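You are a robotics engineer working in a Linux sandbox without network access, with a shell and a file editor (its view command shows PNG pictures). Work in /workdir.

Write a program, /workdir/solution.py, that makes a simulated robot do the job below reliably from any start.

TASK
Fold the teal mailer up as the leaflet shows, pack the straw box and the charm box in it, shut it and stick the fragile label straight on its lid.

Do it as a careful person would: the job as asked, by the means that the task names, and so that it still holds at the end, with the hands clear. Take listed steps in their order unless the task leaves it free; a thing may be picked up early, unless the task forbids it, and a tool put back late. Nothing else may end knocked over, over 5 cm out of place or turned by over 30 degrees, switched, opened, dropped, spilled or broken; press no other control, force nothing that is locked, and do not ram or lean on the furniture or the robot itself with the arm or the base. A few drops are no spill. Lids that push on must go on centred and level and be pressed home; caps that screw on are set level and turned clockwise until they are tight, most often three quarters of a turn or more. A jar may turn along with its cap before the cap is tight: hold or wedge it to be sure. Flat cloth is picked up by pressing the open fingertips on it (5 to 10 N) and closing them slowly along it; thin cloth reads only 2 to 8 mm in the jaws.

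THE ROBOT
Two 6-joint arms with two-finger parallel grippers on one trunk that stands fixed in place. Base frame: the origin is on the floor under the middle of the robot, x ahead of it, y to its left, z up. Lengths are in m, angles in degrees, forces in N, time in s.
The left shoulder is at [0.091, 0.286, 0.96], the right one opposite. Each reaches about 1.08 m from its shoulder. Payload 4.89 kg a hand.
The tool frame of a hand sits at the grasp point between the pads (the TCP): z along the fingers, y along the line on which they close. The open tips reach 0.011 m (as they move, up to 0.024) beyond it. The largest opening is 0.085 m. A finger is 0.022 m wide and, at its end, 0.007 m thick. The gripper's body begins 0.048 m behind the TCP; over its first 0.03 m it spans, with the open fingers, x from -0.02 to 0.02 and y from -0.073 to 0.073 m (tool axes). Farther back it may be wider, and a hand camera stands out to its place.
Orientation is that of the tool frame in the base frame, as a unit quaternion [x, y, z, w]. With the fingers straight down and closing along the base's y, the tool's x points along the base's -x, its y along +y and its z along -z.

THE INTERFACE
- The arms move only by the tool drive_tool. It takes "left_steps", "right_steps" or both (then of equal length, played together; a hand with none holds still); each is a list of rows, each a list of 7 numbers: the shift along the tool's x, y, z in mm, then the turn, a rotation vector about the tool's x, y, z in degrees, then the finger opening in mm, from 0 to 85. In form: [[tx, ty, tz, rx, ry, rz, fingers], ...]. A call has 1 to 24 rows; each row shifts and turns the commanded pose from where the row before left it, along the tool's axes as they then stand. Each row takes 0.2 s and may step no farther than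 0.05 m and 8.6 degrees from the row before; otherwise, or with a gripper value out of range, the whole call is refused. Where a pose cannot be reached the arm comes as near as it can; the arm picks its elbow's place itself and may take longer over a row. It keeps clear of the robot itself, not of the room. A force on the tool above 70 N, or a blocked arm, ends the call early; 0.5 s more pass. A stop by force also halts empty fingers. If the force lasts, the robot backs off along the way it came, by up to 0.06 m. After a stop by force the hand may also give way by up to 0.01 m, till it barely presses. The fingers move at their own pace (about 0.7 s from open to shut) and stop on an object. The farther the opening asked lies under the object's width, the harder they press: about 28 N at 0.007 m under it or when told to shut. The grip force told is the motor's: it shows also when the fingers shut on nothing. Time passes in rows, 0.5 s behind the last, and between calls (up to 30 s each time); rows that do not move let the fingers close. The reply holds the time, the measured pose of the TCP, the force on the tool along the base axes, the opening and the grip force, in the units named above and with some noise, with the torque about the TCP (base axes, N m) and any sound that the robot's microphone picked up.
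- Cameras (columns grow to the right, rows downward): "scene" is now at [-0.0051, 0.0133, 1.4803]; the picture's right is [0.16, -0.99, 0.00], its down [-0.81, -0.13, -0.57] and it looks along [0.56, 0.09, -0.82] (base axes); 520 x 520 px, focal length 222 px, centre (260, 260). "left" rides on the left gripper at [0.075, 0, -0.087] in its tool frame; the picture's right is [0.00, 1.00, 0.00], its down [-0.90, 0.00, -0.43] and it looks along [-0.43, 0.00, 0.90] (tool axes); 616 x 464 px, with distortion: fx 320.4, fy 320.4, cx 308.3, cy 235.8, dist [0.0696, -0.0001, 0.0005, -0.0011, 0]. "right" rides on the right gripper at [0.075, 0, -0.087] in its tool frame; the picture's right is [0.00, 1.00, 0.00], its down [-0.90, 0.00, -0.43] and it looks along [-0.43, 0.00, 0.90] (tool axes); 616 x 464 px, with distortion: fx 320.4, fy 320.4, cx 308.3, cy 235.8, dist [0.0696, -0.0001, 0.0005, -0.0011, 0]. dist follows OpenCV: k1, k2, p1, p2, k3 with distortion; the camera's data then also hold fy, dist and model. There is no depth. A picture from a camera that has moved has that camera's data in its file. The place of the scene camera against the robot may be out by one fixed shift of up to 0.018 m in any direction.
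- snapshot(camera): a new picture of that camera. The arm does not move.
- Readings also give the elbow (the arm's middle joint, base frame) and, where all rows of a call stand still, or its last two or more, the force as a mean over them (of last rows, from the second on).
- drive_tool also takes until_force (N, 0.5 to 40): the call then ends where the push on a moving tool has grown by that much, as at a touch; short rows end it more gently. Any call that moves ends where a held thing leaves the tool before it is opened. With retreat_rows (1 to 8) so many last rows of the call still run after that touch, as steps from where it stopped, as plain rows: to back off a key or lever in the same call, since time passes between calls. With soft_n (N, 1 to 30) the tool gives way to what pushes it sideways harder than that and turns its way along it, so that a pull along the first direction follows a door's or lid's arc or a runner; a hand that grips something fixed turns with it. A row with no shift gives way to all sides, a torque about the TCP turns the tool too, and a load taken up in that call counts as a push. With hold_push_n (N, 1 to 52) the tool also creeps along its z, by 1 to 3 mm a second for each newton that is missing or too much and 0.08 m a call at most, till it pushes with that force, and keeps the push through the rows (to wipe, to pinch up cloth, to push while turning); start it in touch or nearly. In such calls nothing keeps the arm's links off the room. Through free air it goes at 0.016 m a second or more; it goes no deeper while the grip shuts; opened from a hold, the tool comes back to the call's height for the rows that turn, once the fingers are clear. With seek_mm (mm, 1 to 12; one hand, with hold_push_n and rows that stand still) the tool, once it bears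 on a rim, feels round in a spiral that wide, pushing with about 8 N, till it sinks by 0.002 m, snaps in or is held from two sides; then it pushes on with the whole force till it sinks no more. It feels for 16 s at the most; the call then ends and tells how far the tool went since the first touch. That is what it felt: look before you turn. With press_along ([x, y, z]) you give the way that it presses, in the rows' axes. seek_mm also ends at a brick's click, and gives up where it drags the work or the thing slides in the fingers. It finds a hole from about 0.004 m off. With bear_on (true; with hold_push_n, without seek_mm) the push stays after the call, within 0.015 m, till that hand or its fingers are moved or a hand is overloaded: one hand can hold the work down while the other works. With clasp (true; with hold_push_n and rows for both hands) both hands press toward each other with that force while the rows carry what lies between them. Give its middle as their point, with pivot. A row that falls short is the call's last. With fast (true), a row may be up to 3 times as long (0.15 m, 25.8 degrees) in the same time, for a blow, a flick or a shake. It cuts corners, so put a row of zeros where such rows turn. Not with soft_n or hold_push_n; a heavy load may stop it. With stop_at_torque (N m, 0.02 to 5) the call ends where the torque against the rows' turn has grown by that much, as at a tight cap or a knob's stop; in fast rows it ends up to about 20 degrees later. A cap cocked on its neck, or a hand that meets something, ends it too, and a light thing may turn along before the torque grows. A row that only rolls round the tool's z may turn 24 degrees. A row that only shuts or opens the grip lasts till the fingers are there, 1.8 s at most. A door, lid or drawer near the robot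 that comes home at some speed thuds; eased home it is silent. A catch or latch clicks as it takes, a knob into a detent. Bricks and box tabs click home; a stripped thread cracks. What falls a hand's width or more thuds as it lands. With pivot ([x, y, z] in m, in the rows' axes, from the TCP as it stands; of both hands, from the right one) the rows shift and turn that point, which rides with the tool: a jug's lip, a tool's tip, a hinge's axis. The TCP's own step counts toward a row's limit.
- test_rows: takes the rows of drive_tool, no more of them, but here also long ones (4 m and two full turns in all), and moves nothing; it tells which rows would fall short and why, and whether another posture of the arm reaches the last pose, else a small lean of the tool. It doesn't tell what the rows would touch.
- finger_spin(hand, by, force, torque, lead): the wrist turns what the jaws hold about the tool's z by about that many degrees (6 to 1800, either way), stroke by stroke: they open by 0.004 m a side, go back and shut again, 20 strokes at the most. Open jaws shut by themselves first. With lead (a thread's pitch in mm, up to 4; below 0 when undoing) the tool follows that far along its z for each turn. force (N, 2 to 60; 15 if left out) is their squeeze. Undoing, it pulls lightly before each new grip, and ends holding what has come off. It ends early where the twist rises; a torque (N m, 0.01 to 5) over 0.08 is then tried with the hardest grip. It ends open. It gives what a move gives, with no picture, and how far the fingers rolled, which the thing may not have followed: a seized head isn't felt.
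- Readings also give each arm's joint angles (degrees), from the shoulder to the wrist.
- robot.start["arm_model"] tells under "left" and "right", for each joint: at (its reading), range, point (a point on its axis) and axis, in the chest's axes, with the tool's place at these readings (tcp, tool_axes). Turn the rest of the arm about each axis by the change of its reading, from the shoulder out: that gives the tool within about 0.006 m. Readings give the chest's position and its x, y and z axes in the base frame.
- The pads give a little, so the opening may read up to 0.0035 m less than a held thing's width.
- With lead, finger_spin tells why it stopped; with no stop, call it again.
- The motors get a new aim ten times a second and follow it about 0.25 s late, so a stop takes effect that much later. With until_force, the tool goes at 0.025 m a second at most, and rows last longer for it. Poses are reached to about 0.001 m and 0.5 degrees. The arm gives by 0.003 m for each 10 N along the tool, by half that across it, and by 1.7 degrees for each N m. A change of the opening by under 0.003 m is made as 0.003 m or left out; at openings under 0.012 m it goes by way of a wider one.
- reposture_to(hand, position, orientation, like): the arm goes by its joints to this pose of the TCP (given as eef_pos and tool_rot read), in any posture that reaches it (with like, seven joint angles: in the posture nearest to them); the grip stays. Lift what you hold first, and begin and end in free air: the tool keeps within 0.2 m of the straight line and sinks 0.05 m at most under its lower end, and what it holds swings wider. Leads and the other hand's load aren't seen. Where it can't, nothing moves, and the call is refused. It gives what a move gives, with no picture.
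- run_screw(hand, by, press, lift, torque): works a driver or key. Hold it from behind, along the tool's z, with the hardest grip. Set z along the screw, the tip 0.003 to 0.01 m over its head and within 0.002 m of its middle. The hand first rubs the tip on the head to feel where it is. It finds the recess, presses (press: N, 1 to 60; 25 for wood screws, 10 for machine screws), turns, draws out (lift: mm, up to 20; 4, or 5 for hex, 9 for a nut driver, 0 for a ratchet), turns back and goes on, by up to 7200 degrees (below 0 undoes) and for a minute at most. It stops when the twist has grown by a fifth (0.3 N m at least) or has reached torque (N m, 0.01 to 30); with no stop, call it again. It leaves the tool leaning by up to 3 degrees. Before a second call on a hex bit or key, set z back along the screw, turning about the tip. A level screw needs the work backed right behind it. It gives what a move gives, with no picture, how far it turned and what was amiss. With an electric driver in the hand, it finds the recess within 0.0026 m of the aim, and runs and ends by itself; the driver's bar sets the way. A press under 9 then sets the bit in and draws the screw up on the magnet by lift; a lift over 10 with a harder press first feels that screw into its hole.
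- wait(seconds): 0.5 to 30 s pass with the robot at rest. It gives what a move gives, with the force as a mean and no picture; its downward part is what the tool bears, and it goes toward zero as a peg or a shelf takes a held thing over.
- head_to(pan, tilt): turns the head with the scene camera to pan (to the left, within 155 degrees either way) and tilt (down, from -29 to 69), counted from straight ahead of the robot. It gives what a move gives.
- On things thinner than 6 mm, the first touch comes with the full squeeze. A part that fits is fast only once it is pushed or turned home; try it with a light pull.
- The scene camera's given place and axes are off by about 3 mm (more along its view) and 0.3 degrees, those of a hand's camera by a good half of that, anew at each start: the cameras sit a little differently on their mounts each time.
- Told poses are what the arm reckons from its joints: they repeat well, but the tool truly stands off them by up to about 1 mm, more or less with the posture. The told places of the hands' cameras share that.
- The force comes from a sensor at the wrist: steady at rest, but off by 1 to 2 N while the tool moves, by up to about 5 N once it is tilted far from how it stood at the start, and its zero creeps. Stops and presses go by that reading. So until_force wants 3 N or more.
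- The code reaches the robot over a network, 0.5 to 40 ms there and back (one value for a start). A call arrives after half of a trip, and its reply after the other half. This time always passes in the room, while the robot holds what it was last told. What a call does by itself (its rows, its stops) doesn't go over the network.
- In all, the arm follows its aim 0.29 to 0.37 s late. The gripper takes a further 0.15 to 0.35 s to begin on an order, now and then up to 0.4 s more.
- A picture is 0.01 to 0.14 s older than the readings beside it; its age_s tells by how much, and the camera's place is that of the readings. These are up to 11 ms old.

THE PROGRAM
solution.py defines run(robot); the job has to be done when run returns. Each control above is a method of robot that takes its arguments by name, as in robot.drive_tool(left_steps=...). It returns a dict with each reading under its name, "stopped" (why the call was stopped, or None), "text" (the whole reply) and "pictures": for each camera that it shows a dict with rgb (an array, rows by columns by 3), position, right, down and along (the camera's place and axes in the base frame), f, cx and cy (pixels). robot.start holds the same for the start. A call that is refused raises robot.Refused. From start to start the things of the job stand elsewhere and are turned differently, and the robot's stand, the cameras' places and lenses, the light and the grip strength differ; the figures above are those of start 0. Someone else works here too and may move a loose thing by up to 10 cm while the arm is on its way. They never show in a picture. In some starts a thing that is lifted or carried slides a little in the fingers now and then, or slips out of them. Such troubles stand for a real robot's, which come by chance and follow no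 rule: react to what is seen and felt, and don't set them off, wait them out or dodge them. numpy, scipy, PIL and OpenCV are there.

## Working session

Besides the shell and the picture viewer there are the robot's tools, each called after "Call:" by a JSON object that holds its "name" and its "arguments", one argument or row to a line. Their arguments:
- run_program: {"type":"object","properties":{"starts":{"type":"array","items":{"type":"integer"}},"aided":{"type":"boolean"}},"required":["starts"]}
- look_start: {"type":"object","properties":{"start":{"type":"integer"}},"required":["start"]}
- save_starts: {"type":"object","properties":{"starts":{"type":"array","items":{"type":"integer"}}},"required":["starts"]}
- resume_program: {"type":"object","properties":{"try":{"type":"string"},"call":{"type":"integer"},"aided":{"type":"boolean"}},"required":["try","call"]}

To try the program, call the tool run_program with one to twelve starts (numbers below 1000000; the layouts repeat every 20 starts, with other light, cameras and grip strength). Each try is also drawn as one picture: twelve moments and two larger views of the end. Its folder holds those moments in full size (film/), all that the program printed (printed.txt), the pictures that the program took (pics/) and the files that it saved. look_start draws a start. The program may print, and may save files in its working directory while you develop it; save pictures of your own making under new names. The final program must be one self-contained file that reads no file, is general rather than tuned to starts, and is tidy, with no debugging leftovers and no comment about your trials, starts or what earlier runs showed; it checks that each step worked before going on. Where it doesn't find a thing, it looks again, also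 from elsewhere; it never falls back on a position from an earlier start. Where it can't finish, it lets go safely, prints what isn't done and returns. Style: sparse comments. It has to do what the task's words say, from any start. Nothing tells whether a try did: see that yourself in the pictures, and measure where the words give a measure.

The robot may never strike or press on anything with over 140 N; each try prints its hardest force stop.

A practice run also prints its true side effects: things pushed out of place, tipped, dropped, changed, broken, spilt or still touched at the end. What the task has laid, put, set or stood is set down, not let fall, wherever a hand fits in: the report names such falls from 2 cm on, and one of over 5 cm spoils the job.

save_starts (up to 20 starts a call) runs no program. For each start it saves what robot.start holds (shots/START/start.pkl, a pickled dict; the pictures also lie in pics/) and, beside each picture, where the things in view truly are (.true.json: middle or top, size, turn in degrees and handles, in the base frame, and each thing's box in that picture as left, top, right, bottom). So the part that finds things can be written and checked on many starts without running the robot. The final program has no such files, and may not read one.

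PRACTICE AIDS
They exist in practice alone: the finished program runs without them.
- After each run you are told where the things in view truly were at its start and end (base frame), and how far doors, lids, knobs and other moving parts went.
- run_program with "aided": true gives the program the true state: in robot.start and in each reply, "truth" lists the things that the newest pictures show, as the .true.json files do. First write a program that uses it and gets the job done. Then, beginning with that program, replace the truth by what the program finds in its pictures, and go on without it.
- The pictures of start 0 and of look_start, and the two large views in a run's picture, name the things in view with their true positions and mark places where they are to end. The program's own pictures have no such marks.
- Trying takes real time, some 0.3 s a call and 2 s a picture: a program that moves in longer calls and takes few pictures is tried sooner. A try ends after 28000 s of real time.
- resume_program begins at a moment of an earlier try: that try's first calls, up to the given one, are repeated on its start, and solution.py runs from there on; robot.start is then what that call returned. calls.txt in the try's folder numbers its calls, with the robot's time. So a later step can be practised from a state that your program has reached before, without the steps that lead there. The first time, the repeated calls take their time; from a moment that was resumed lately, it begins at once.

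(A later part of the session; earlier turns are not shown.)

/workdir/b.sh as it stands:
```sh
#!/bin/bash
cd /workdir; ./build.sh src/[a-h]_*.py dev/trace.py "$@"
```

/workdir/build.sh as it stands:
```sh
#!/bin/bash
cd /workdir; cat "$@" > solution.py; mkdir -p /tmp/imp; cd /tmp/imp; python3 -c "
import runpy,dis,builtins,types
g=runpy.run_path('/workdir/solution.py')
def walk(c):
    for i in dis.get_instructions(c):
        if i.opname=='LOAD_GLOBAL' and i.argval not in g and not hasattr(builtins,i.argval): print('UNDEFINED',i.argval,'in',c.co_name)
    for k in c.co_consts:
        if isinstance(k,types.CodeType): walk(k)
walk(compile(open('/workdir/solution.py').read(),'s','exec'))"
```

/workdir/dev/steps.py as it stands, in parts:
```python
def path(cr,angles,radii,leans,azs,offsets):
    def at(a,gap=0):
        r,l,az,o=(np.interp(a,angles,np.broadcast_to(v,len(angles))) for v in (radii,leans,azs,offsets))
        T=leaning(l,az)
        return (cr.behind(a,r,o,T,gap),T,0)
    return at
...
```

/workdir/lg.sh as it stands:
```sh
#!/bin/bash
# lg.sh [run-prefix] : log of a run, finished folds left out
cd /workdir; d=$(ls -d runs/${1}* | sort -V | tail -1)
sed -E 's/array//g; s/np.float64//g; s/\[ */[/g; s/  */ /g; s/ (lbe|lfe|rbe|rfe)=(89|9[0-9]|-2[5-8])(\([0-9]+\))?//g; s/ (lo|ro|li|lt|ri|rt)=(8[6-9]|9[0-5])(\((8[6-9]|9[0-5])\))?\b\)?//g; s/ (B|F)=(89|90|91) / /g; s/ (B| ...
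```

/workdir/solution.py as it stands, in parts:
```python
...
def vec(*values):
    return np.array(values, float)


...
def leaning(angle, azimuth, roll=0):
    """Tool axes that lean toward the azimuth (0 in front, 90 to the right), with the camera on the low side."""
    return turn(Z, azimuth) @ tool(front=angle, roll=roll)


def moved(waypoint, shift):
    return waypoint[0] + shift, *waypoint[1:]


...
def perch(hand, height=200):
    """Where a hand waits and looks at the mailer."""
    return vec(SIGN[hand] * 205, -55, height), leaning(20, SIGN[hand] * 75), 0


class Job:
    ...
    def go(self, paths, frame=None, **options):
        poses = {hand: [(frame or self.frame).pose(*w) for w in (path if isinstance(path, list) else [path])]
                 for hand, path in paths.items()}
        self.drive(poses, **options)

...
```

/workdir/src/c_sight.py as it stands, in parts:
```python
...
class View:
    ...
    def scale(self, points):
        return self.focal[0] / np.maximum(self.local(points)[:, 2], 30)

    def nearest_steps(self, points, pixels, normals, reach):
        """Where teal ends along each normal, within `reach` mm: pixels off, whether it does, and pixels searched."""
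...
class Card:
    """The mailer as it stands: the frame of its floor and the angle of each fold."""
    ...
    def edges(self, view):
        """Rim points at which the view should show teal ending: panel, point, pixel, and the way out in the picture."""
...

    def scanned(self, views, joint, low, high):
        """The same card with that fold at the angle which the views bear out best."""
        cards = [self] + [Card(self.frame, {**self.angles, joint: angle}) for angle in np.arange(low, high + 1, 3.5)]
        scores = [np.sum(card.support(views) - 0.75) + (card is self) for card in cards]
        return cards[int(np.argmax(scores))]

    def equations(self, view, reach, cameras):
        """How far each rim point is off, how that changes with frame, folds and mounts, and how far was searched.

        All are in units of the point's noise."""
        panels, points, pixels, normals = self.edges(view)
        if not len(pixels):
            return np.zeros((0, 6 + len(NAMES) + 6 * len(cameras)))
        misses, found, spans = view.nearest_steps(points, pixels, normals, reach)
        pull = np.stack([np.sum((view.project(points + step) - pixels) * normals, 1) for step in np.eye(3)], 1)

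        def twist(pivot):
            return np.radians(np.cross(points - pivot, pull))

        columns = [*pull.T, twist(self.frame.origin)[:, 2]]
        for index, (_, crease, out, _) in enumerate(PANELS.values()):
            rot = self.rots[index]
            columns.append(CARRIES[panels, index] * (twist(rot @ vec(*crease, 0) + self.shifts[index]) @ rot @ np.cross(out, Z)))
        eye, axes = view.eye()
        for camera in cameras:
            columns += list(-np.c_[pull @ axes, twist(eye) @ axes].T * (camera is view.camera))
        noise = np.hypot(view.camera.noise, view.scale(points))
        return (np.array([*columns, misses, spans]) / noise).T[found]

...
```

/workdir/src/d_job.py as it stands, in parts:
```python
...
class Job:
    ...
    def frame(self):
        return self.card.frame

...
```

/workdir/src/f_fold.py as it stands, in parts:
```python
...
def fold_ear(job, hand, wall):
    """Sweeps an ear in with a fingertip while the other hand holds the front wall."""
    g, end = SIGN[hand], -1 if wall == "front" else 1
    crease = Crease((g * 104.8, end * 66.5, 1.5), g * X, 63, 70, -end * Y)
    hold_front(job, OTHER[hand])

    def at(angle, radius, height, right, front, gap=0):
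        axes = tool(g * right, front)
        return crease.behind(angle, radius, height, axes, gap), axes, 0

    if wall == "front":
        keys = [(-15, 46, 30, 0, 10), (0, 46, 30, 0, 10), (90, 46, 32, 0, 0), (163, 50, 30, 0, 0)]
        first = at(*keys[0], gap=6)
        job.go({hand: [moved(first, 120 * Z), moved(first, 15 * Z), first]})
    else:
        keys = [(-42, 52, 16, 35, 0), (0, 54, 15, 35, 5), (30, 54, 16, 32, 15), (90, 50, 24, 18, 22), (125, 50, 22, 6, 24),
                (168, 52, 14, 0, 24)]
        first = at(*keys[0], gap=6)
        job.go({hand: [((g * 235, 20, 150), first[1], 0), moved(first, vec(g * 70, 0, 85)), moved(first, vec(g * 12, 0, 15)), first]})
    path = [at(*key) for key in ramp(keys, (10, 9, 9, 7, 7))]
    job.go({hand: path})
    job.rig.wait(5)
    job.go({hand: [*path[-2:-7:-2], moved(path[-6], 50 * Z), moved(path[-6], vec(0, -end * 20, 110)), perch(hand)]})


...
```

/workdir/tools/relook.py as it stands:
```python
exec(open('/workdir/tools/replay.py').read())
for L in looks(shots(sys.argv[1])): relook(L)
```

View /workdir/view/a.png

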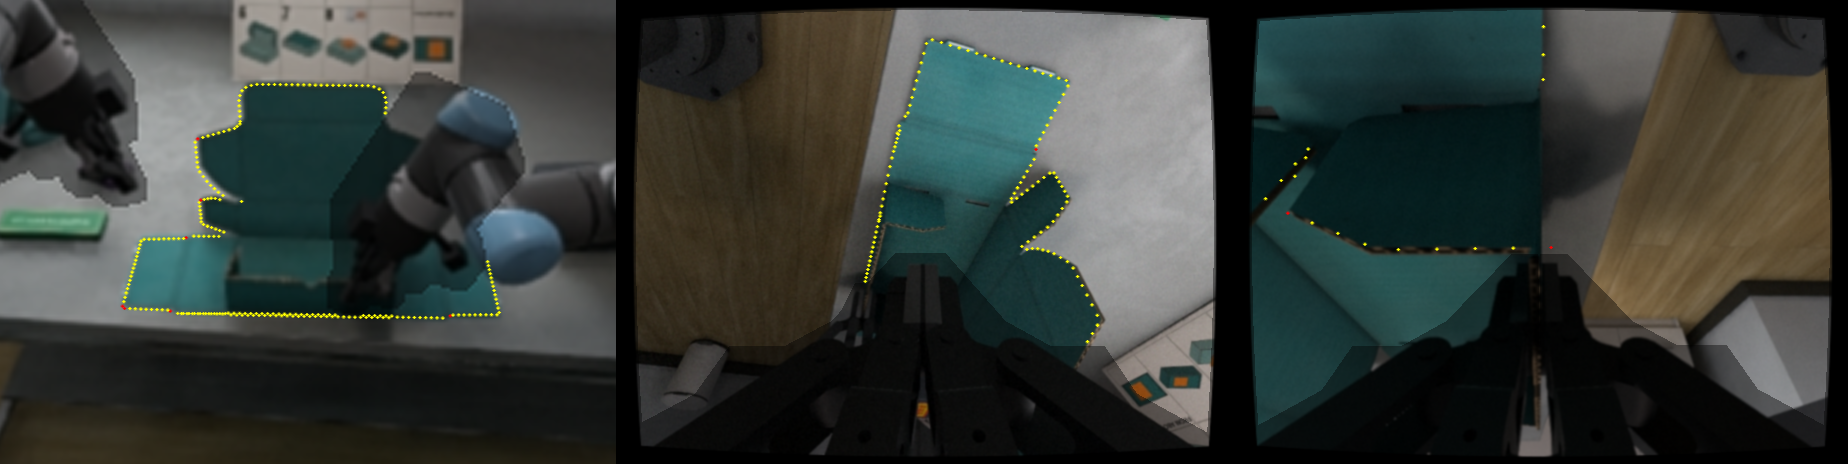

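```bash
cd /workdir && python3 - <<'P'
import re
p='src/c_sight.py'; s=open(p).read()
old=s[s.index("    def scanned(self"):s.index("    def equations(self")]
new='''    def evidence(self, views):
        """How much of the outline shows, less what is missing; rim points that overlap in a picture count once."""
        total = 0
        for view in views:
            _, points, pixels, normals = self.edges(view)
            if len(pixels):
                shown = view.nearest_steps(points, pixels, normals, 2)[1]
                cells = pixels // (9 * view.scale(self.frame.origin[None]))
                total += len(np.unique(cells[shown], axis=0)) - 3 * len(np.unique(cells[~shown], axis=0))
        return total

    def scanned(self, views, joint, low, high):
        """The same card with that fold at the angle which the views bear out best."""
        cards = [self] + [Card(self.frame, {**self.angles, joint: angle}) for angle in np.arange(low, high + 1, 3.5)]
        return max(cards, key=lambda card: card.evidence(views) + 4 * (card is self))

'''
s=s.replace(old,new); open(p,'w').write(s)
P
for r in 069 068 067_start0 067_start11 067_start18 066 065 061 058; do echo == $r; python3 tools/relook.py $r 2>&1 | cut -c1-200; done
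```

```text
== 069
73 [-0.  -0.3  1. ] 0.2 ['279/286', '106/107', '108/109'] 2.3s F=83.2(82.0) B=68.7(66.5) L=-0.6(0.9) T=0.1(1.4) lw=-1.5(-0.1)
89 [-0.  -0.5  1. ] 0.2 ['286/300', '117/119', '120/122'] 1.8s F=80.0(78.8) B=94.5(108.3) L=-1.5(2.3) lw=-1.8(-0.1) lbe=-27.1(-58.5) rw=-1.3(0.1)
100 [-0.4 -1.8  1. ] 0.6 ['213/219', '7/7', '103/118'] 1.2s F=89.8(90.7) B=93.7(90.9) L=-1.2(1.3) rw=-1.9(0.1) rfe=89.5(95.6) rbe=-25.8(-27.3)
107 [-0.4 -1.2  1. ] 0.6 ['213/219', '1/1', '105/119'] 1.2s B=93.5(90.9) L=-0.9(1.3) rw=-1.7(0.1) rfe=90.0(95.6) rbe=-25.6(-27.2)
114 [-0.7 -0.7  1. ] -0.3 ['228/231', '1/1', '99/114'] 1.1s B=87.2(85.1) L=-0.5(1.2) rw=-1.3(0.1) rfe=90.6(95.6) rbe=96.0(97.9)
119 [-0.1 -0.4  1. ] 0.3 ['293/300', '118/119', '114/116'] 0.5s F=83.8(82.3) B=85.8(83.9) L=-1.1(0.8) rw=-1.3(0.1) rfe=91.5(95.5) rbe=95.3(97.9)
130 [-0.8 -0.7  1. ] 0.2 ['210/217', '121/123', '16/18'] 1.1s F=84.8(91.1) B=86.0(83.7) L=-1.3(0.7) lw=-1.5(-0.1) lfe=89.9(96.4) lbe=-26.1(-27.2) rfe=89.3(95.5) rbe=96.8(97.8)
137 [-0.4 -0.4  1. ] 0.1 ['219/225', '112/117', '16/18'] 1.2s F=85.4(91.1) B=85.8(83.7) L=-1.3(0.7) lw=-1.3(-0.1) lfe=-1.3(97.6) rfe=89.1(95.5) rbe=96.4(97.8)
144 [-0.5 -0.7  1. ] 0.0 ['210/216', '118/121', '16/18'] 1.1s F=84.9(91.0) B=85.9(83.7) L=-1.2(0.7) lw=-1.5(-0.1) lfe=90.8(97.6) lbe=-26.1(-27.1) rfe=89.1(95.5) rbe=96.6(97.8)
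== 068
73 [-0. -0.  1.] 0.2 ['280/287', '107/108', '109/110'] 1.9s F=83.0(81.8) B=68.6(66.4) L=-0.4(0.9) T=0.1(1.4) lw=-1.6(-0.1)
89 [-0.   0.3  1. ] 0.4 ['281/292', '89/171', '90/182'] 1.5s F=103.2(74.6) B=96.1(109.4) L=-1.0(2.2) lbe=-30.9(-31.9) rw=-1.2(0.1)
101 [0.2 0.3 1. ] -0.1 ['280/293', '87/171', '85/167'] 1.4s F=103.4(65.8) B=94.2(91.5) L=-2.0(1.1) lw=-1.9(-0.1) rw=-1.3(0.1) rfe=-20.1(-0.6)
113 [-0.6  0.1  1. ] -0.4 ['270/286', '88/171', '85/162'] 1.4s F=103.2(65.3) B=94.0(91.4) L=-1.8(1.1) lw=-1.6(-0.1) rw=-1.4(0.1) rfe=112.5(-0.6)
125 [-0.6 -0.3  1. ] -0.6 ['272/293', '87/169', '85/160'] 1.4s F=102.8(65.3) B=94.0(91.3) L=-1.8(1.1) lw=-1.7(-0.1) rw=-1.5(0.1) rfe=-20.0(-0.6)
== 067_start0
9 [ 0.8 -0.8  1.5] 0.4 ['191/194', '57/58', '49/51'] 0.4s L=1.1(nan) rfe=-1.7(-0.0)
19 [0.7 0.2 1.6] 0.5 ['250/256', '180/187', '177/181'] 0.5s F=-2.2(-0.0) T=1.0(nan) lo=1.1(-0.0) lt=1.1(0.0) li=1.1(0.0) lw=2.2(0.0) lbe=0.9(0.0)
49 [ 0.8 -0.6  0.6] 0.3 ['188/191', '144/151', '60/62'] 0.7s T=-1.1(nan) lw=2.2(0.1)
59 [ 0.5 -0.3  0.6] 0.2 ['248/252', '130/135', '129/132'] 1.0s F=-1.3(1.1) B=68.7(66.6) L=-0.4(1.0) T=-0.1(1.7) rw=-1.0(0.1)
73 [0.6 0.3 0.6] 0.6 ['277/286', '110/129', '110/128'] 1.8s F=89.9(88.6) B=67.1(65.2) L=-0.6(0.7) T=-0.0(1.4) rw=-0.9(0.1)
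84 [0.6 0.2 0.6] 0.5 ['275/285', '110/130', '102/120'] 1.5s F=90.0(88.6) B=67.2(65.2) L=-0.7(0.7) T=-0.0(1.4) rw=-0.9(0.1)
95 [0.7 0.  0.6] 0.6 ['275/285', '110/130', '101/118'] 1.5s F=89.9(88.6) B=67.1(65.2) L=-0.5(0.7) T=-0.0(1.4) rw=-0.8(0.1)
106 [0.6 0.3 0.6] 0.6 ['275/285', '111/128', '101/120'] 1.5s F=89.9(88.6) B=67.1(65.2) L=-0.5(0.7) T=-0.0(1.4) rw=-0.9(0.1)
== 067_start11
9 [-1.   2.   1.2] 0.3 ['199/199', '49/49', '56/57'] 0.5s 
19 [-0.5 -1.4  2. ] -0.1 ['251/252', '177/184', '174/189'] 0.6s F=-1.1(-0.0) T=1.6(nan) lo=-1.8(-0.0) lt=-1.2(0.0) li=-1.1(0.0) lfe=-1.1(0.1) lbe=-1.1(0.0) ro=-3.1(-0.0) rt=-1.7(0.0) ri=-1.5(0.0) rfe=
49 [-1.2 -1.4  1. ] -0.3 ['204/206', '141/147', '35/36'] 0.7s F=0.1(1.2) lw=1.1(0.0) ro=-0.6(0.5) rbe=-0.9(0.0)
59 [-0.4 -1.   1. ] 0.3 ['251/251', '150/157', '147/154'] 1.0s F=-1.5(0.8) L=-0.0(3.6) lo=-0.8(0.2) lw=0.4(6.0)
73 [-0.2 -1.4  1. ] -0.1 ['252/252', '128/133', '127/131'] 1.0s F=-1.9(0.8) B=68.9(67.0) L=0.0(1.0) T=0.2(1.7) lo=-0.8(0.1) lw=-1.2(0.1) ro=-0.9(0.1) rw=-1.4(0.1)
87 [-0.7 -0.8  1. ] -0.4 ['280/285', '103/118', '111/129'] 1.8s F=91.7(89.7) B=68.0(66.5) T=0.1(1.4) lw=-1.0(0.1) rw=-1.0(0.1)
98 [-0.6 -0.9  1. ] -0.4 ['282/285', '108/124', '105/122'] 1.6s F=91.6(89.7) B=68.2(66.5) L=-0.4(0.9) T=0.1(1.4) lw=-1.1(0.1) rw=-1.0(0.1)
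109 [-0.7 -0.6  1. ] -0.5 ['283/287', '114/132', '103/119'] 1.6s F=91.6(89.7) B=68.2(66.5) L=-0.3(0.9) T=0.1(1.4) lw=-1.0(0.1) rw=-1.2(0.1)
120 [-0.8 -0.8  1. ] -0.4 ['282/286', '110/125', '109/126'] 1.5s F=91.6(89.7) B=68.3(66.5) L=-0.4(0.9) T=0.1(1.4) lw=-1.1(0.1) rw=-1.3(0.1) rbe=-1.0(0.0)
== 067_start18
9 [ 0.7 -0.5  2.5] -0.4 ['199/203', '51/51', '57/59'] 0.4s B=1.7(-0.0) L=-0.9(nan) lfe=-2.0(-0.0)
18 [ 2.2 -2.2  1.8] -0.5 ['251/252', '182/190', '174/180'] 0.5s F=-2.7(-0.0) T=1.0(nan) lo=-1.0(0.0) lt=1.0(0.0) li=1.2(-0.0) lfe=1.7(0.0) rw=1.2(0.0) rfe=-1.3(0.0) rbe=1.3(0.0)
48 [ 0.4 -2.2  0.8] -0.4 ['189/190', '144/150', '57/59'] 0.8s L=-1.0(0.2) lt=-1.0(-0.0) li=-1.1(-0.0) lw=1.1(0.1)
58 [ 1.8 -2.1  0.8] -0.1 ['249/257', '128/133', '129/132'] 1.1s F=-0.7(1.1) B=69.2(67.5) L=-0.6(1.0) T=-0.1(1.5) lfe=1.5(0.1) lbe=0.9(0.0)
72 [ 0.8 -1.3  0.8] 0.5 ['276/288', '109/125', '124/135'] 2.4s L=-0.2(0.8) T=-0.1(1.4) lw=1.2(0.1)
83 [ 0.9 -1.5  0.8] 0.5 ['277/288', '115/128', '116/131'] 1.8s L=-0.2(0.8) T=-0.1(1.4) lw=1.3(0.1)
94 [ 0.7 -1.4  0.8] 0.5 ['274/289', '116/129', '117/133'] 1.6s L=-0.2(0.8) T=-0.1(1.4) lw=1.3(0.1) lbe=0.9(0.0) rfe=-29.5(-30.4)
105 [ 0.9 -1.4  0.8] 0.5 ['275/288', '118/131', '121/135'] 1.7s L=-0.3(0.8) T=-0.1(1.4) lw=1.1(0.1) rfe=-29.4(-30.4)
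== 066
268 [ 0.1 -1.4  0.8] -0.5 ['285/294', '87/99', '91/104'] 1.4s lt=91.0(89.9) li=88.5(89.5) lw=98.3(99.4) rt=91.0(93.0) ri=88.5(86.4) rw=96.1(98.8)
280 [ 1.  -0.6  0.8] -0.6 ['258/269', '46/58', '45/59'] 0.7s B=89.9(90.9) lt=91.0(89.8) li=88.5(89.6) lw=98.3(99.3) rt=91.0(92.9) ri=88.5(86.5) rw=96.1(98.7)
305 [ 1.1 -1.3  0.8] -0.2 ['258/269', '46/57', '49/62'] 0.6s L=90.5(91.5) lt=91.0(89.8) li=88.5(89.6) lw=98.3(99.3) rt=91.0(92.8) ri=88.5(86.5) rw=96.1(98.6)
== 065
164 [-0.9 -1.2  0.8] -0.0 ['272/281', '57/68', '102/113'] 0.6s B=89.4(88.2) L=-0.4(0.8) rfe=92.5(95.0)
176 [-1.  -1.3  1.8] -0.5 ['200/209', '17/19', '109/114'] 0.7s B=89.4(88.3) L=-0.4(0.8) li=88.5(89.5) ro=0.0(2.4) rt=0.0(11.1) ri=26.5(47.7) rfe=92.7(94.9)
203 [-0.3 -1.5  0.8] 0.0 ['262/272', '53/62', '52/65'] 0.5s lt=91.0(89.9) li=88.5(89.5) rt=91.0(93.1) ri=88.5(86.3)
235 [ 0.8 -1.4  0.8] 0.1 ['264/272', '55/72', '55/74'] 0.6s lt=91.0(89.9) li=88.5(89.5) lw=1.4(0.4) rt=91.0(93.1) ri=88.5(86.3)
247 [ 0.4 -1.1  0.8] 0.1 ['255/264', '59/78', '61/78'] 1.5s lt=91.0(89.9) li=88.5(89.5) lw=1.7(0.4) rt=91.0(93.0) ri=88.5(86.3) rw=94.5(98.9)
259 [ 0.1 -0.9  0.8] -0.5 ['262/270', '62/64', '60/82'] 1.3s T=0.4(1.3) lt=91.0(89.9) li=88.5(89.5) lw=97.8(99.5) rt=91.0(93.0) ri=88.5(86.4) rw=94.6(98.8)
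267 [ 0.6 -1.1  0.8] -0.4 ['278/292', '58/76', '60/82'] 1.1s T=66.1(67.0) lt=91.0(89.9) li=88.5(89.5) rt=91.0(93.0) ri=88.5(86.4) rw=95.6(98.8)
275 [ 0.5 -1.3  0.8] -0.4 ['281/292', '58/76', '59/81'] 1.1s lt=91.0(89.8) li=88.5(89.5) rt=91.0(93.0) ri=88.5(86.4) rw=95.5(98.8)
283 [ 0.1 -1.2  0.8] -0.5 ['281/291', '58/77', '60/81'] 1.1s lt=91.0(89.8) li=88.5(89.5) rt=91.0(92.9) ri=88.5(86.4) rw=95.6(98.8)
== 061
274 [ 1.5 -1.3  1. ] -0.3 ['254/275', '86/157', '87/160'] 0.7s F=103.0(90.4) lt=92.9(91.7) li=93.6(87.6) lfe=91.3(nan) lbe=95.8(nan) ro=90.7(89.6) rt=94.8(91.4) ri=91.3(88.0) rfe=91.9(89.6) rbe=93.7(8
286 [  0.5 -10.    1. ] 0.4 ['233/252', '101/137', '77/119'] 1.5s F=96.8(90.4) B=93.0(89.7) T=-0.0(1.0) lo=87.9(89.6) lt=93.0(91.7) li=93.7(87.7) lw=1.7(0.6) lfe=89.2(nan) lbe=95.8(nan) rt=94.2(91.4) 
298 [ 1.1 -7.9  1. ] 0.2 ['256/269', '105/139', '99/141'] 1.3s F=100.0(90.3) B=94.3(89.8) L=-3.1(-0.2) T=0.3(1.3) lo=86.8(89.6) lt=92.7(91.7) li=93.4(87.7) lw=103.5(101.2) lfe=91.0(89.6) lbe=95.8(nan)
306 [ 1.  -7.9  1. ] 0.1 ['289/306', '100/137', '99/139'] 1.3s F=99.9(90.3) B=94.0(89.5) L=-3.3(1.1) T=63.5(66.5) lo=86.9(89.6) lt=92.7(91.6) li=93.5(87.7) lw=103.1(101.2) lfe=91.0(89.6) lbe=95.8(nan)
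323 [1.2 0.1 1. ] -0.3 ['248/256', '67/69', '64/67'] 2.4s F=99.2(89.3) L=88.3(90.6) T=87.2(89.1) lt=92.8(91.5) li=93.6(87.9) lw=103.1(101.0) lfe=91.7(89.6) lbe=95.8(nan) rt=94.9(91.0) ri=91.4(88.3) rf
347 [1.1 0.2 1. ] -0.5 ['247/257', '65/68', '65/68'] 0.9s F=99.4(89.4) L=88.2(91.0) T=87.4(88.6) lt=93.0(91.4) li=93.8(87.9) lw=103.1(101.0) lfe=91.4(89.6) lbe=95.8(nan) rt=94.9(91.0) ri=91.5(88.3) rf
== 058
101 [ 1.3 -0.1  2. ] -0.2 ['193/199', '15/15', '105/120'] 2.5s B=90.9(89.0) L=-0.9(1.2) rfe=93.6(95.6) rbe=-26.7(nan)
108 [ 0.9 -0.2  2. ] -0.2 ['203/208', '15/15', '99/112'] 1.9s B=84.4(83.0) L=-0.1(1.1) rfe=94.2(95.6)
113 [ 0.8 -0.1  1. ] -0.3 ['285/291', '113/131', '114/124'] 0.7s B=84.7(83.0) L=-1.1(1.1) rfe=93.9(95.6)
124 [1.4 0.7 1. ] 0.5 ['192/210', '106/119', '16/17'] 1.8s F=89.5(90.4) B=85.0(82.9) L=-1.3(1.0) lfe=92.0(94.1) rbe=94.1(96.0)
131 [1.7 0.4 2. ] 0.5 ['192/211', '102/114', '16/17'] 1.7s lfe=92.8(94.0) rfe=93.8(95.5) rbe=94.4(96.0)
141 [ 1.5 -0.3  2. ] 0.5 ['183/202', '106/114', '17/18'] 0.8s rfe=94.3(95.5) rbe=94.5(95.9)
151 [ 1.2 -0.   2. ] -0.4 ['187/204', '105/114', '15/16'] 1.1s lt=-0.2(0.9) li=2.0(1.0) lfe=92.9(93.9) rfe=94.1(95.4) rbe=94.4(95.9)
161 [1.6 0.  2. ] -0.4 ['191/209', '104/114', '14/15'] 1.1s lt=-0.3(0.9) li=2.4(1.0) rfe=94.3(95.3) rbe=94.4(95.8)
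171 [1.3 0.1 2. ] -0.3 ['191/208', '102/114', '14/15'] 1.0s lt=0.0(14.4) li=21.4(38.8) lfe=92.8(93.8) rbe=94.5(95.7)
199 [-0.1  0.   2. ] -0.1 ['192/211', '57/60', '16/17'] 3.1s F=89.6(90.5) lo=87.4(89.6) lt=37.0(92.9) li=93.9(86.4) lfe=92.8(89.6) lbe=95.8(89.6) rfe=96.3(95.2)
204 [-0.3 -0.   1. ] -0.1 ['273/279', '73/82', '109/114'] 0.8s lo=87.9(89.6) li=93.8(86.4) lfe=92.8(89.6) lbe=95.8(89.6) rfe=93.6(95.2)
217 [ 1.3 -1.   2. ] -0.2 ['210/219', '36/37', '109/112'] 1.1s li=93.9(87.6) lfe=92.8(89.6) lbe=95.8(89.6) rt=0.1(11.2) ri=22.2(47.0) rfe=91.8(95.2) rbe=93.7(95.6)
237 [ 2.  -0.8  2. ] -0.3 ['182/210', '44/44', '58/65'] 3.1s lo=92.4(90.0) lt=94.0(93.0) li=94.5(87.5) lfe=92.8(89.6) lbe=95.8(89.6) ro=88.6(89.6) rt=84.8(91.4) ri=94.0(88.0) rfe=91.8(89.6) rbe=93.7(8
242 [1.7 0.3 1. ] -0.4 ['255/281', '67/81', '71/82'] 0.7s lt=92.8(91.8) li=93.4(87.6) lfe=92.6(89.6) lbe=95.8(89.6) rt=94.8(91.4) ri=91.2(88.0) rfe=91.8(89.6) rbe=93.7(89.6)
268 [ 1. -1.  1.] 0.5 ['240/249', '111/116', '101/103'] 0.8s F=87.3(89.5) lt=93.1(91.5) li=93.7(87.9) lw=0.3(-1.4) lfe=92.6(89.6) lbe=95.8(89.6) ro=92.3(89.6) rt=94.3(91.1) ri=90.8(88.2) rfe=91.8(89.6
280 [ 0.1 -0.3  1. ] -0.2 ['237/255', '81/118', '83/113'] 2.1s F=87.5(89.5) lo=88.1(89.6) lt=93.1(91.4) li=93.8(88.0) lw=-0.3(-1.4) lfe=92.5(89.6) lbe=95.8(89.6) ro=90.7(89.6) rt=94.3(91.1) ri=90.8(88
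292 [ 1.  -0.2  1. ] 0.2 ['255/265', '89/124', '81/116'] 2.4s F=86.9(89.6) T=0.3(1.2) lt=92.8(91.4) li=93.5(88.0) lw=97.1(98.5) lfe=92.3(89.6) lbe=95.8(89.6) rt=94.5(91.1) ri=91.0(88.3) rw=95.1(99.5) 
300 [ 1.1 -0.2  1. ] 0.4 ['275/286', '86/118', '84/111'] 2.1s F=87.2(89.6) L=-0.5(2.0) T=68.7(67.0) lt=92.8(91.3) li=93.6(88.0) lw=97.4(98.4) lfe=92.2(89.6) lbe=95.8(89.6) rt=94.5(91.1) ri=91.1(88.3) 
317 [ 1.6 -0.   1. ] 0.0 ['261/266', '61/61', '60/74'] 2.6s L=91.4(82.0) T=88.8(96.5) lt=92.8(91.3) li=93.6(88.1) lfe=92.2(89.6) lbe=95.8(89.6) rt=94.6(90.7) ri=91.2(88.7) rw=95.9(99.3) rfe=91.3(89.6)
333 [ 1.4 -0.   1. ] -0.3 ['262/268', '61/62', '61/77'] 0.7s L=91.6(83.0) T=88.3(95.5) lt=92.9(91.0) li=93.7(88.1) lfe=92.2(89.6) lbe=95.8(89.6) rt=94.6(90.5) ri=91.3(88.7) rw=95.9(99.3) rfe=91.1(89.6
```

```bash
cd /workdir && python3 - <<'P'
p='src/f_fold.py'; s=open(p).read()
s=s.replace("""    job.go({hand: [*path[-2:-7:-2], moved(path[-6], 50 * Z), moved(path[-6], vec(0, -end * 20, 110)), perch(hand)]})""",
"""    between_ears = vec(g * 205, 0, 200), leaning(20, g * 90), 0
    job.go({hand: [*path[-2:-7:-2], moved(path[-6], 50 * Z), moved(path[-6], vec(0, -end * 20, 110)), between_ears]})""")
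open(p,'w').write(s)
P
./b.sh dev/resume.py; python3 -c "import ast;ast.parse(open('solution.py').read())"
```

```text
(no output)
```

Call:
{"name": "resume_program", "arguments": {
  "try": "067_start17",
  "call": 59,
  "aided": true
}}

```text
start 17: the program ran to its end; ended at 687 s after 266 calls; force stops 0; side effects: none; picture: runs/070_start17/film.png
truly, at the start (base frame, m): teal mailer middle [0.769, -0.003, 0.741], turned -23.0 degrees; straw box middle [0.727, 0.433, 0.749], turned -87.0 degrees; teal mailer inside top [0.771, 0.0, 0.743], turned -23.0 degrees; charm box middle [0.849, 0.391, 0.75], turned -115.0 degrees; fragile label middle [0.756, -0.328, 0.815], turned -83.0 degrees; teal mailer left lid wing middle [0.736, 0.226, 0.741], turned to 0.0 degrees (shut 90.0, open 0.0); teal mailer left front ear middle [0.607, -0.04, 0.741], turned to -0.0 degrees (shut 90.0, open 0.0); teal mailer left back ear middle [0.684, 0.14, 0.741], turned to 0.0 degrees (shut 90.0, open 0.0); teal mailer left inner wall middle [0.574, 0.08, 0.741], turned to -0.0 degrees (shut 90.0, open 0.0); teal mailer front wall middle [0.73, -0.094, 0.741], turned to 0.0 degrees (shut 90.0, open 0.0); teal mailer left wall top middle [0.607, 0.067, 0.741], turned to 0.0 degrees (shut 90.0, open 0.0); teal mailer left outer wall middle [0.64, 0.052, 0.741], turned to -0.0 degrees (shut 90.0, open 0.0); label feeder middle [0.793, -0.324, 0.777], turned -83.0 degrees; teal mailer lid middle [0.847, 0.177, 0.741], turned to 0.0 degrees (shut 90.0, open 0.0); teal mailer right front ear middle [0.855, -0.146, 0.741], turned to -0.0 degrees (shut 90.0, open 0.0); teal mailer tuck flap middle [0.884, 0.264, 0.741], turned to -0.0 degrees (shut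 90.0, open 0.0)
truly, at the end (base frame, m): fragile label middle [0.662, 0.033, 0.806], turned -86.0 degrees; teal mailer right wall top middle [0.667, -0.053, 0.806], turned to 91.1 degrees (shut 90.0, open 0.0); teal mailer left wall top middle [0.659, 0.157, 0.807], turned to 90.3 degrees (shut 90.0, open 0.0); teal mailer right outer wall middle [0.667, -0.057, 0.774], turned to 89.6 degrees (shut 90.0, open 0.0); teal mailer left outer wall middle [0.659, 0.16, 0.774], turned to 89.6 degrees (shut 90.0, open 0.0); teal mailer right lid wing middle [0.667, -0.041, 0.78], turned to 99.3 degrees (shut 90.0, open 0.0); teal mailer right inner wall middle [0.667, -0.049, 0.774], turned to 88.3 degrees (shut 90.0, open 0.0); teal mailer left lid wing middle [0.66, 0.145, 0.78], turned to 99.3 degrees (shut 90.0, open 0.0); teal mailer left inner wall middle [0.659, 0.153, 0.774], turned to 89.0 degrees (shut 90.0, open 0.0); teal mailer lid middle [0.664, 0.052, 0.804], turned to 91.5 degrees (shut 90.0, open 0.0); teal mailer front wall middle [0.596, 0.049, 0.774], turned to 89.4 degrees (shut 90.0, open 0.0); teal mailer tuck flap middle [0.599, 0.05, 0.773], turned to 88.1 degrees (shut 90.0, open 0.0); label feeder middle [0.793, -0.324, 0.777], turned -83.0 degrees; teal mailer back wall middle [0.729, 0.054, 0.774], turned to 90.6 degrees (shut 90.0, open 0.0)
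truly, parts that move: teal mailer left lid wing turns from 90 (shut) to 0 (open) degrees: 0 at the start, -0.1 to 168.7 on the way, 99.3 at the end; teal mailer left front ear turns from 90 (shut) to 0 (open) degrees: -0 at the start, -10.1 to 163.2 on the way, 89.6 at the end; teal mailer left back ear turns from 90 (shut) to 0 (open) degrees: 0 at the start, -60.7 to 167.4 on the way, 89.6 at the end; teal mailer left inner wall turns from 90 (shut) to 0 (open) degrees: -0 at the start, -0 to 109.5 on the way, 89 at the end; teal mailer front wall turns from 90 (shut) to 0 (open) degrees: 0 at the start, 0 to 139.8 on the way, 89.4 at the end; teal mailer left wall top turns from 90 (shut) to 0 (open) degrees: 0 at the start, 0 to 98.4 on the way, 90.3 at the end; teal mailer left outer wall turns from 90 (shut) to 0 (open) degrees: -0 at the start, -0.1 to 90.8 on the way, 89.6 at the end; teal mailer lid turns from 90 (shut) to 0 (open) degrees: 0 at the start, -2.1 to 91.5 on the way, 91.5 at the end
```

```bash
cd /workdir && ./lg.sh 070 | grep -E "LOOK|TROUBLE|>>|SPOT|roll_side|seat_side" | cut -c1-200
```

```text
#73 LOOK fold_to:1359 moved [0.3 0.2] 0.2 err [0 0 1] sup ['279/287', '106/107', '109/110'] 3.1s | B=69(67) F=83 lw=-2(-0)
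#89 LOOK fold_to:1359 moved [-0.2 -3.8] 0.9 err [0 -1 1] sup ['286/299', '119/120', '120/122'] 2.0s | B=95 F=79 lw=-2(-0)
#100 LOOK fold_to:1359 moved [0. 1.3] -0.4 err [0 -1 1] sup ['211/216', '0/6', '118/121'] 1.7s | B=94(91) F=92(91) rw=-2(0)
#107 LOOK fold_to:1359 moved [0.5 -0.2] -0.1 err [-1 -2 1] sup ['226/229', '0/6', '117/119'] 2.7s | B=86(85) F=92
#112 LOOK hold_front:943 moved [-0.3 -1.1] 0.3 err [0 -1 1] sup ['291/298', '85/110', '98/116'] 0.8s | B=87(85) F=90(82)
#123 LOOK fold_to:1359 moved [0.4 0.3] 0.4 err [0 -1 1] sup ['210/220', '123/124', '16/18'] 2.2s | B=86(84) F=92 L=-2(1)
#130 LOOK fold_to:1359 moved [-0.3 0.3] 0.2 err [1 -1 1] sup ['216/222', '118/118', '19/22'] 2.0s | B=86 F=92
#140 LOOK fold_to:1359 moved [1.4 0.1] -0.0 err [0 -1 1] sup ['217/223', '106/112', '27/30'] 0.8s | B=86 li=26 lt=0(4)
#141 roll_side:1076 | l[-249 -41 34][-1 1 1] w0 r[44 -67 36][2 1 7] w3 | [-1 -1 1] B=85 li=25
#142 roll_side:1077 | l[-234 -42 3][-1 1 1] w0 r[44 -67 36][2 1 6] w3 | [-1 -1 1] B=85 li=25
#143 roll_side:1080 | l[-79 -6 106][0 2 3] w0 r[44 -67 36][1 1 6] w3 | [0 0 1] -1 t0 B=85 li=44 lo=85 lt=10
#144 roll_side:1080 | l[-102 -5 84][-2 1 1] w0 r[44 -67 36][2 0 6] w3 | [0 -1 1] B=85 li=29 lt=5
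#145 roll_side:1081 | l[-111 -6 73][-1 1 4] w31 r[44 -67 36][3 1 7] w3 | [0 -1 1] B=85 li=34 lt=6
#146 roll_side:1084 | l[-100 -6 62][-4 1 6] w29 r[44 -67 36][2 1 6] w3 | [0 -1 1] B=85 lfe=105 li=48 lt=40
#147 roll_side:1084 | l[-101 -5 53][-5 0 2] w18 r[44 -67 36][3 1 6] w3 | [0 -1 1] -1 t0 B=86 li=53
#148 roll_side:1084 | l[-91 -5 43][0 1 3] w40 r[44 -67 36][3 0 7] w3 | [0 -1 1] -1 t0 B=86 li=39 lt=79
#149 roll_side:1084 | l[-85 -6 31][-1 1 2] w55 r[44 -67 36][3 1 7] w3 | [0 -1 1] -1 t0 B=86 li=41 lt=80
#150 roll_side:1084 | l[-96 -5 22][-3 0 0] w26 r[45 -67 36][4 1 6] w3 | [1 -1 2] -1 t0 B=86 li=63 lt=96
#151 roll_side:1085 | l[-97 -6 22][-1 1 -1] w30 r[44 -68 36][1 1 6] w3 | [0 -1 2] -1 t0 B=86 li=59 lt=98
#152 roll_side:1086 | l[-104 -6 24][1 -1 1] w16 r[43 -67 36][0 1 8] w3 | [-2 -1 2] B=86 li=100 lt=72
#153 roll_side:1087 | l[-106 -5 24][-2 0 2] w9 r[44 -67 35][3 1 6] w3 | [0 -1 1] -1 t0 B=86 li=110 lt=71
#154 roll_side:1090 | l[-104 -5 22][-1 0 -1] w14 r[44 -67 35][1 1 7] w3 | [0 -1 2] -1 t0 B=86 li=101 lt=78
#155 seat_side:1096 | l[-104 29 22][-1 1 -1] w13 r[44 -67 35][1 0 7] w3 | [0 -1 1] -1 t0 B=86 li=101 lt=79
 >> 156 heard: click, click
#156 seat_side:1098 | l[-103 29 12][0 -1 29] w14 r[44 -67 35][2 2 5] w3 | [0 -1 1] -1 t0 B=88
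#157 seat_side:1099 | l[-105 29 11][-3 -1 30] w10 r[44 -68 36][1 1 5] w3 | [0 -1 1] -1 t0 B=88
#158 seat_side:1100 | l[-105 28 12][-1 1 2] w10 r[44 -68 36][1 0 6] w3 | [0 -1 1] -1 t0 B=88
#159 seat_side:1103 | l[-204 -55 198][0 1 0] w0 r[44 -68 35][2 0 6] w3 | [-1 -1 1] B=88
#164 LOOK fold_sides:1412 moved [-1.3 -1.8] -0.2 err [0 0 1] sup ['279/287', '56/67', '98/114'] 0.6s |
#177 LOOK fold_to:1359 moved [3. 0.1] -0.4 err [-1 -1 1] sup ['208/214', '32/32', '99/115'] 1.3s | ri=28(25) rt=0(11)
#178 roll_side:1076 | l[-107 -1 34][0 1 4] w10 r[248 -42 35][0 0 0] w0 | [-1 -1 2] B=88 ri=25
#179 roll_side:1077 | l[-107 -1 34][0 1 4] w10 r[234 -42 5][0 0 0] w0 | [-1 -1 2] B=88 ri=25
#180 roll_side:1080 | l[-107 -1 34][-1 1 3] w10 r[78 -5 107][1 1 2] w0 | [-1 -1 2] ri=44 ro=84 rt=10
#181 roll_side:1080 | l[-107 -1 34][-2 -1 5] w10 r[101 -6 85][1 0 0] w0 | [-1 -1 2] ri=26 rt=2
#182 roll_side:1081 | l[-107 -1 34][-2 0 7] w10 r[111 -6 73][1 0 1] w32 | [-1 -1 1] ri=31 rt=4
#183 roll_side:1084 | l[-107 -1 34][-2 1 6] w10 r[99 -5 64][3 -2 5] w29 | [-2 -1 1] 1 t0 ri=48 rt=32
#184 roll_side:1084 | l[-107 -1 34][-2 1 3] w10 r[98 -5 55][0 0 5] w22 | [-2 -1 1] 1 t0 ri=44 rt=80
#185 roll_side:1084 | l[-107 -1 34][-2 0 4] w10 r[91 -5 45][1 1 2] w40 | [-1 -1 1] 1 t0 ri=40 rt=77
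#186 roll_side:1084 | l[-107 -1 34][-2 -2 5] w10 r[85 -6 32][0 1 2] w55 | [-1 -1 2] 1 t0 ri=42 rt=79
#187 roll_side:1084 | l[-107 -1 34][-1 -1 6] w10 r[95 -6 24][0 1 1] w26 | [-1 -1 1] 1 t0 ri=60 rt=98
#188 roll_side:1085 | l[-107 -1 33][0 0 3] w10 r[96 -6 23][1 0 0] w29 | [-1 -1 2] 1 t0 ri=60 rt=98
#189 roll_side:1086 | l[-105 -1 34][4 0 4] w10 r[102 -6 26][-4 0 3] w17 | [1 -1 2] 1 t0 ri=97 rt=73
#190 roll_side:1087 | l[-106 -1 34][1 1 4] w10 r[104 -5 25][1 0 2] w9 | [0 -1 1] 1 t0 ri=109 rt=72
#191 roll_side:1090 | l[-107 -2 34][0 -1 6] w10 r[103 -6 24][0 0 0] w13 | [-1 -1 2] 1 t0 ri=101 rt=78
#192 seat_side:1096 | l[-107 -1 33][0 -1 6] w10 r[104 30 23][-2 0 0] w13 | [-1 -1 1] B=88 ri=100 rt=79
 >> 193 heard: click, click
#193 seat_side:1098 | l[-107 -1 33][0 1 4] w10 r[102 29 12][-2 -3 26] w13 | [-1 -1 1]
#194 seat_side:1099 | l[-107 -2 33][0 1 6] w10 r[104 29 12][1 -3 26] w9 | [-1 -1 1]
#195 seat_side:1100 | l[-107 -2 33][0 0 4] w10 r[103 28 12][-2 1 2] w10 | [-1 -2 1]
#196 seat_side:1103 | l[-107 -2 33][-1 2 4] w10 r[204 -55 200][0 1 0] w0 | [-1 -2 2]
#201 LOOK fold_sides:1412 moved [-1.9 -1. ] 0.1 err [0 -1 1] -1 t0 sup ['265/278', '57/68', '51/63'] 1.0s |
#203 SPOT straw box (([-375.7, 75.5, 0. ]), 0.7) true (([-375.6, 75. , 9. ]), 0.5, 0)
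#212 SPOT straw box (([0. , -10.1, 0. ]), -0.4) true (([-0. , -10.7, 12. ]), -0.5, 0)
#214 TROUBLE Failed("stopped in row 2 (left hand): the force on the tool changed by as much as was asked; the commanded pose now lies on the row's line, as far along as the tool got") ['nudge', 'go', 
#223 SPOT straw box (([0., -10., 0.]), -0.6) true (([-0. , -10.7, 12. ]), -0.5, 0)
#225 TROUBLE Failed("stopped in row 2 (left hand): the force on the tool changed by as much as was asked; the commanded pose now lies on the row's line, as far along as the tool got") ['nudge', 'go', 
#234 SPOT straw box (([0.4, -10.2, 0. ]), -0.6) true (([-0. , -10.7, 12. ]), -0.5, 0)
#240 SPOT straw box (([-1., 36., 0.]), 0.3) true (([-1. , 34.4, 12. ]), 0.5, 0)
#242 SPOT charm box (([-328.8, 195.6, 0. ]), -27.4) true (([-328.2, 195. , 10. ]), -27.5, 0)
#251 SPOT charm box (([0.9, -14.9, 0. ]), 0.0) true (([0.8, -15.7, 13. ]), -0.5, 0)
#255 LOOK pack_boxes:1420 moved [0.2 -2.6] -0.2 err [0 0 1] sup ['264/277', '56/73', '57/72'] 0.7s |
#267 LOOK fold_to:1359 moved [0.8 -1.5] -0.1 err [0 0 1] sup ['266/273', '59/73', '59/72'] 1.6s | rw=91(100)
#279 LOOK fold_to:1359 moved [-0. -2.5] 0.4 err [0 0 1] sup ['256/268', '64/68', '60/81'] 2.4s | lw=94(100) rw=91(100)
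#288 LOOK fold_to:1359 moved [-0. 0.8] -0.0 err [0 0 1] sup ['284/311', '91/99', '90/97'] 1.8s | lw=97(99) rw=93(100) T=67
#300 LOOK shut_lid:1434 moved [-0.3 -1.4] -0.5 err [1 0 1] sup ['259/269', '44/56', '47/60'] 0.9s | lw=97(99) L=91 rw=93(99) T=89
#302 SPOT label (([386.2, 81. , 75. ]), 4.8) true (([384.8, 80.2, 75. ]), 4.9, 0)
#325 LOOK label_lid:1446 moved [1.3 0.9] 0.1 err sup ['256/269', '45/57', '44/58'] 0.8s | lw=97(99) L=91 rw=93(99) T=89
```

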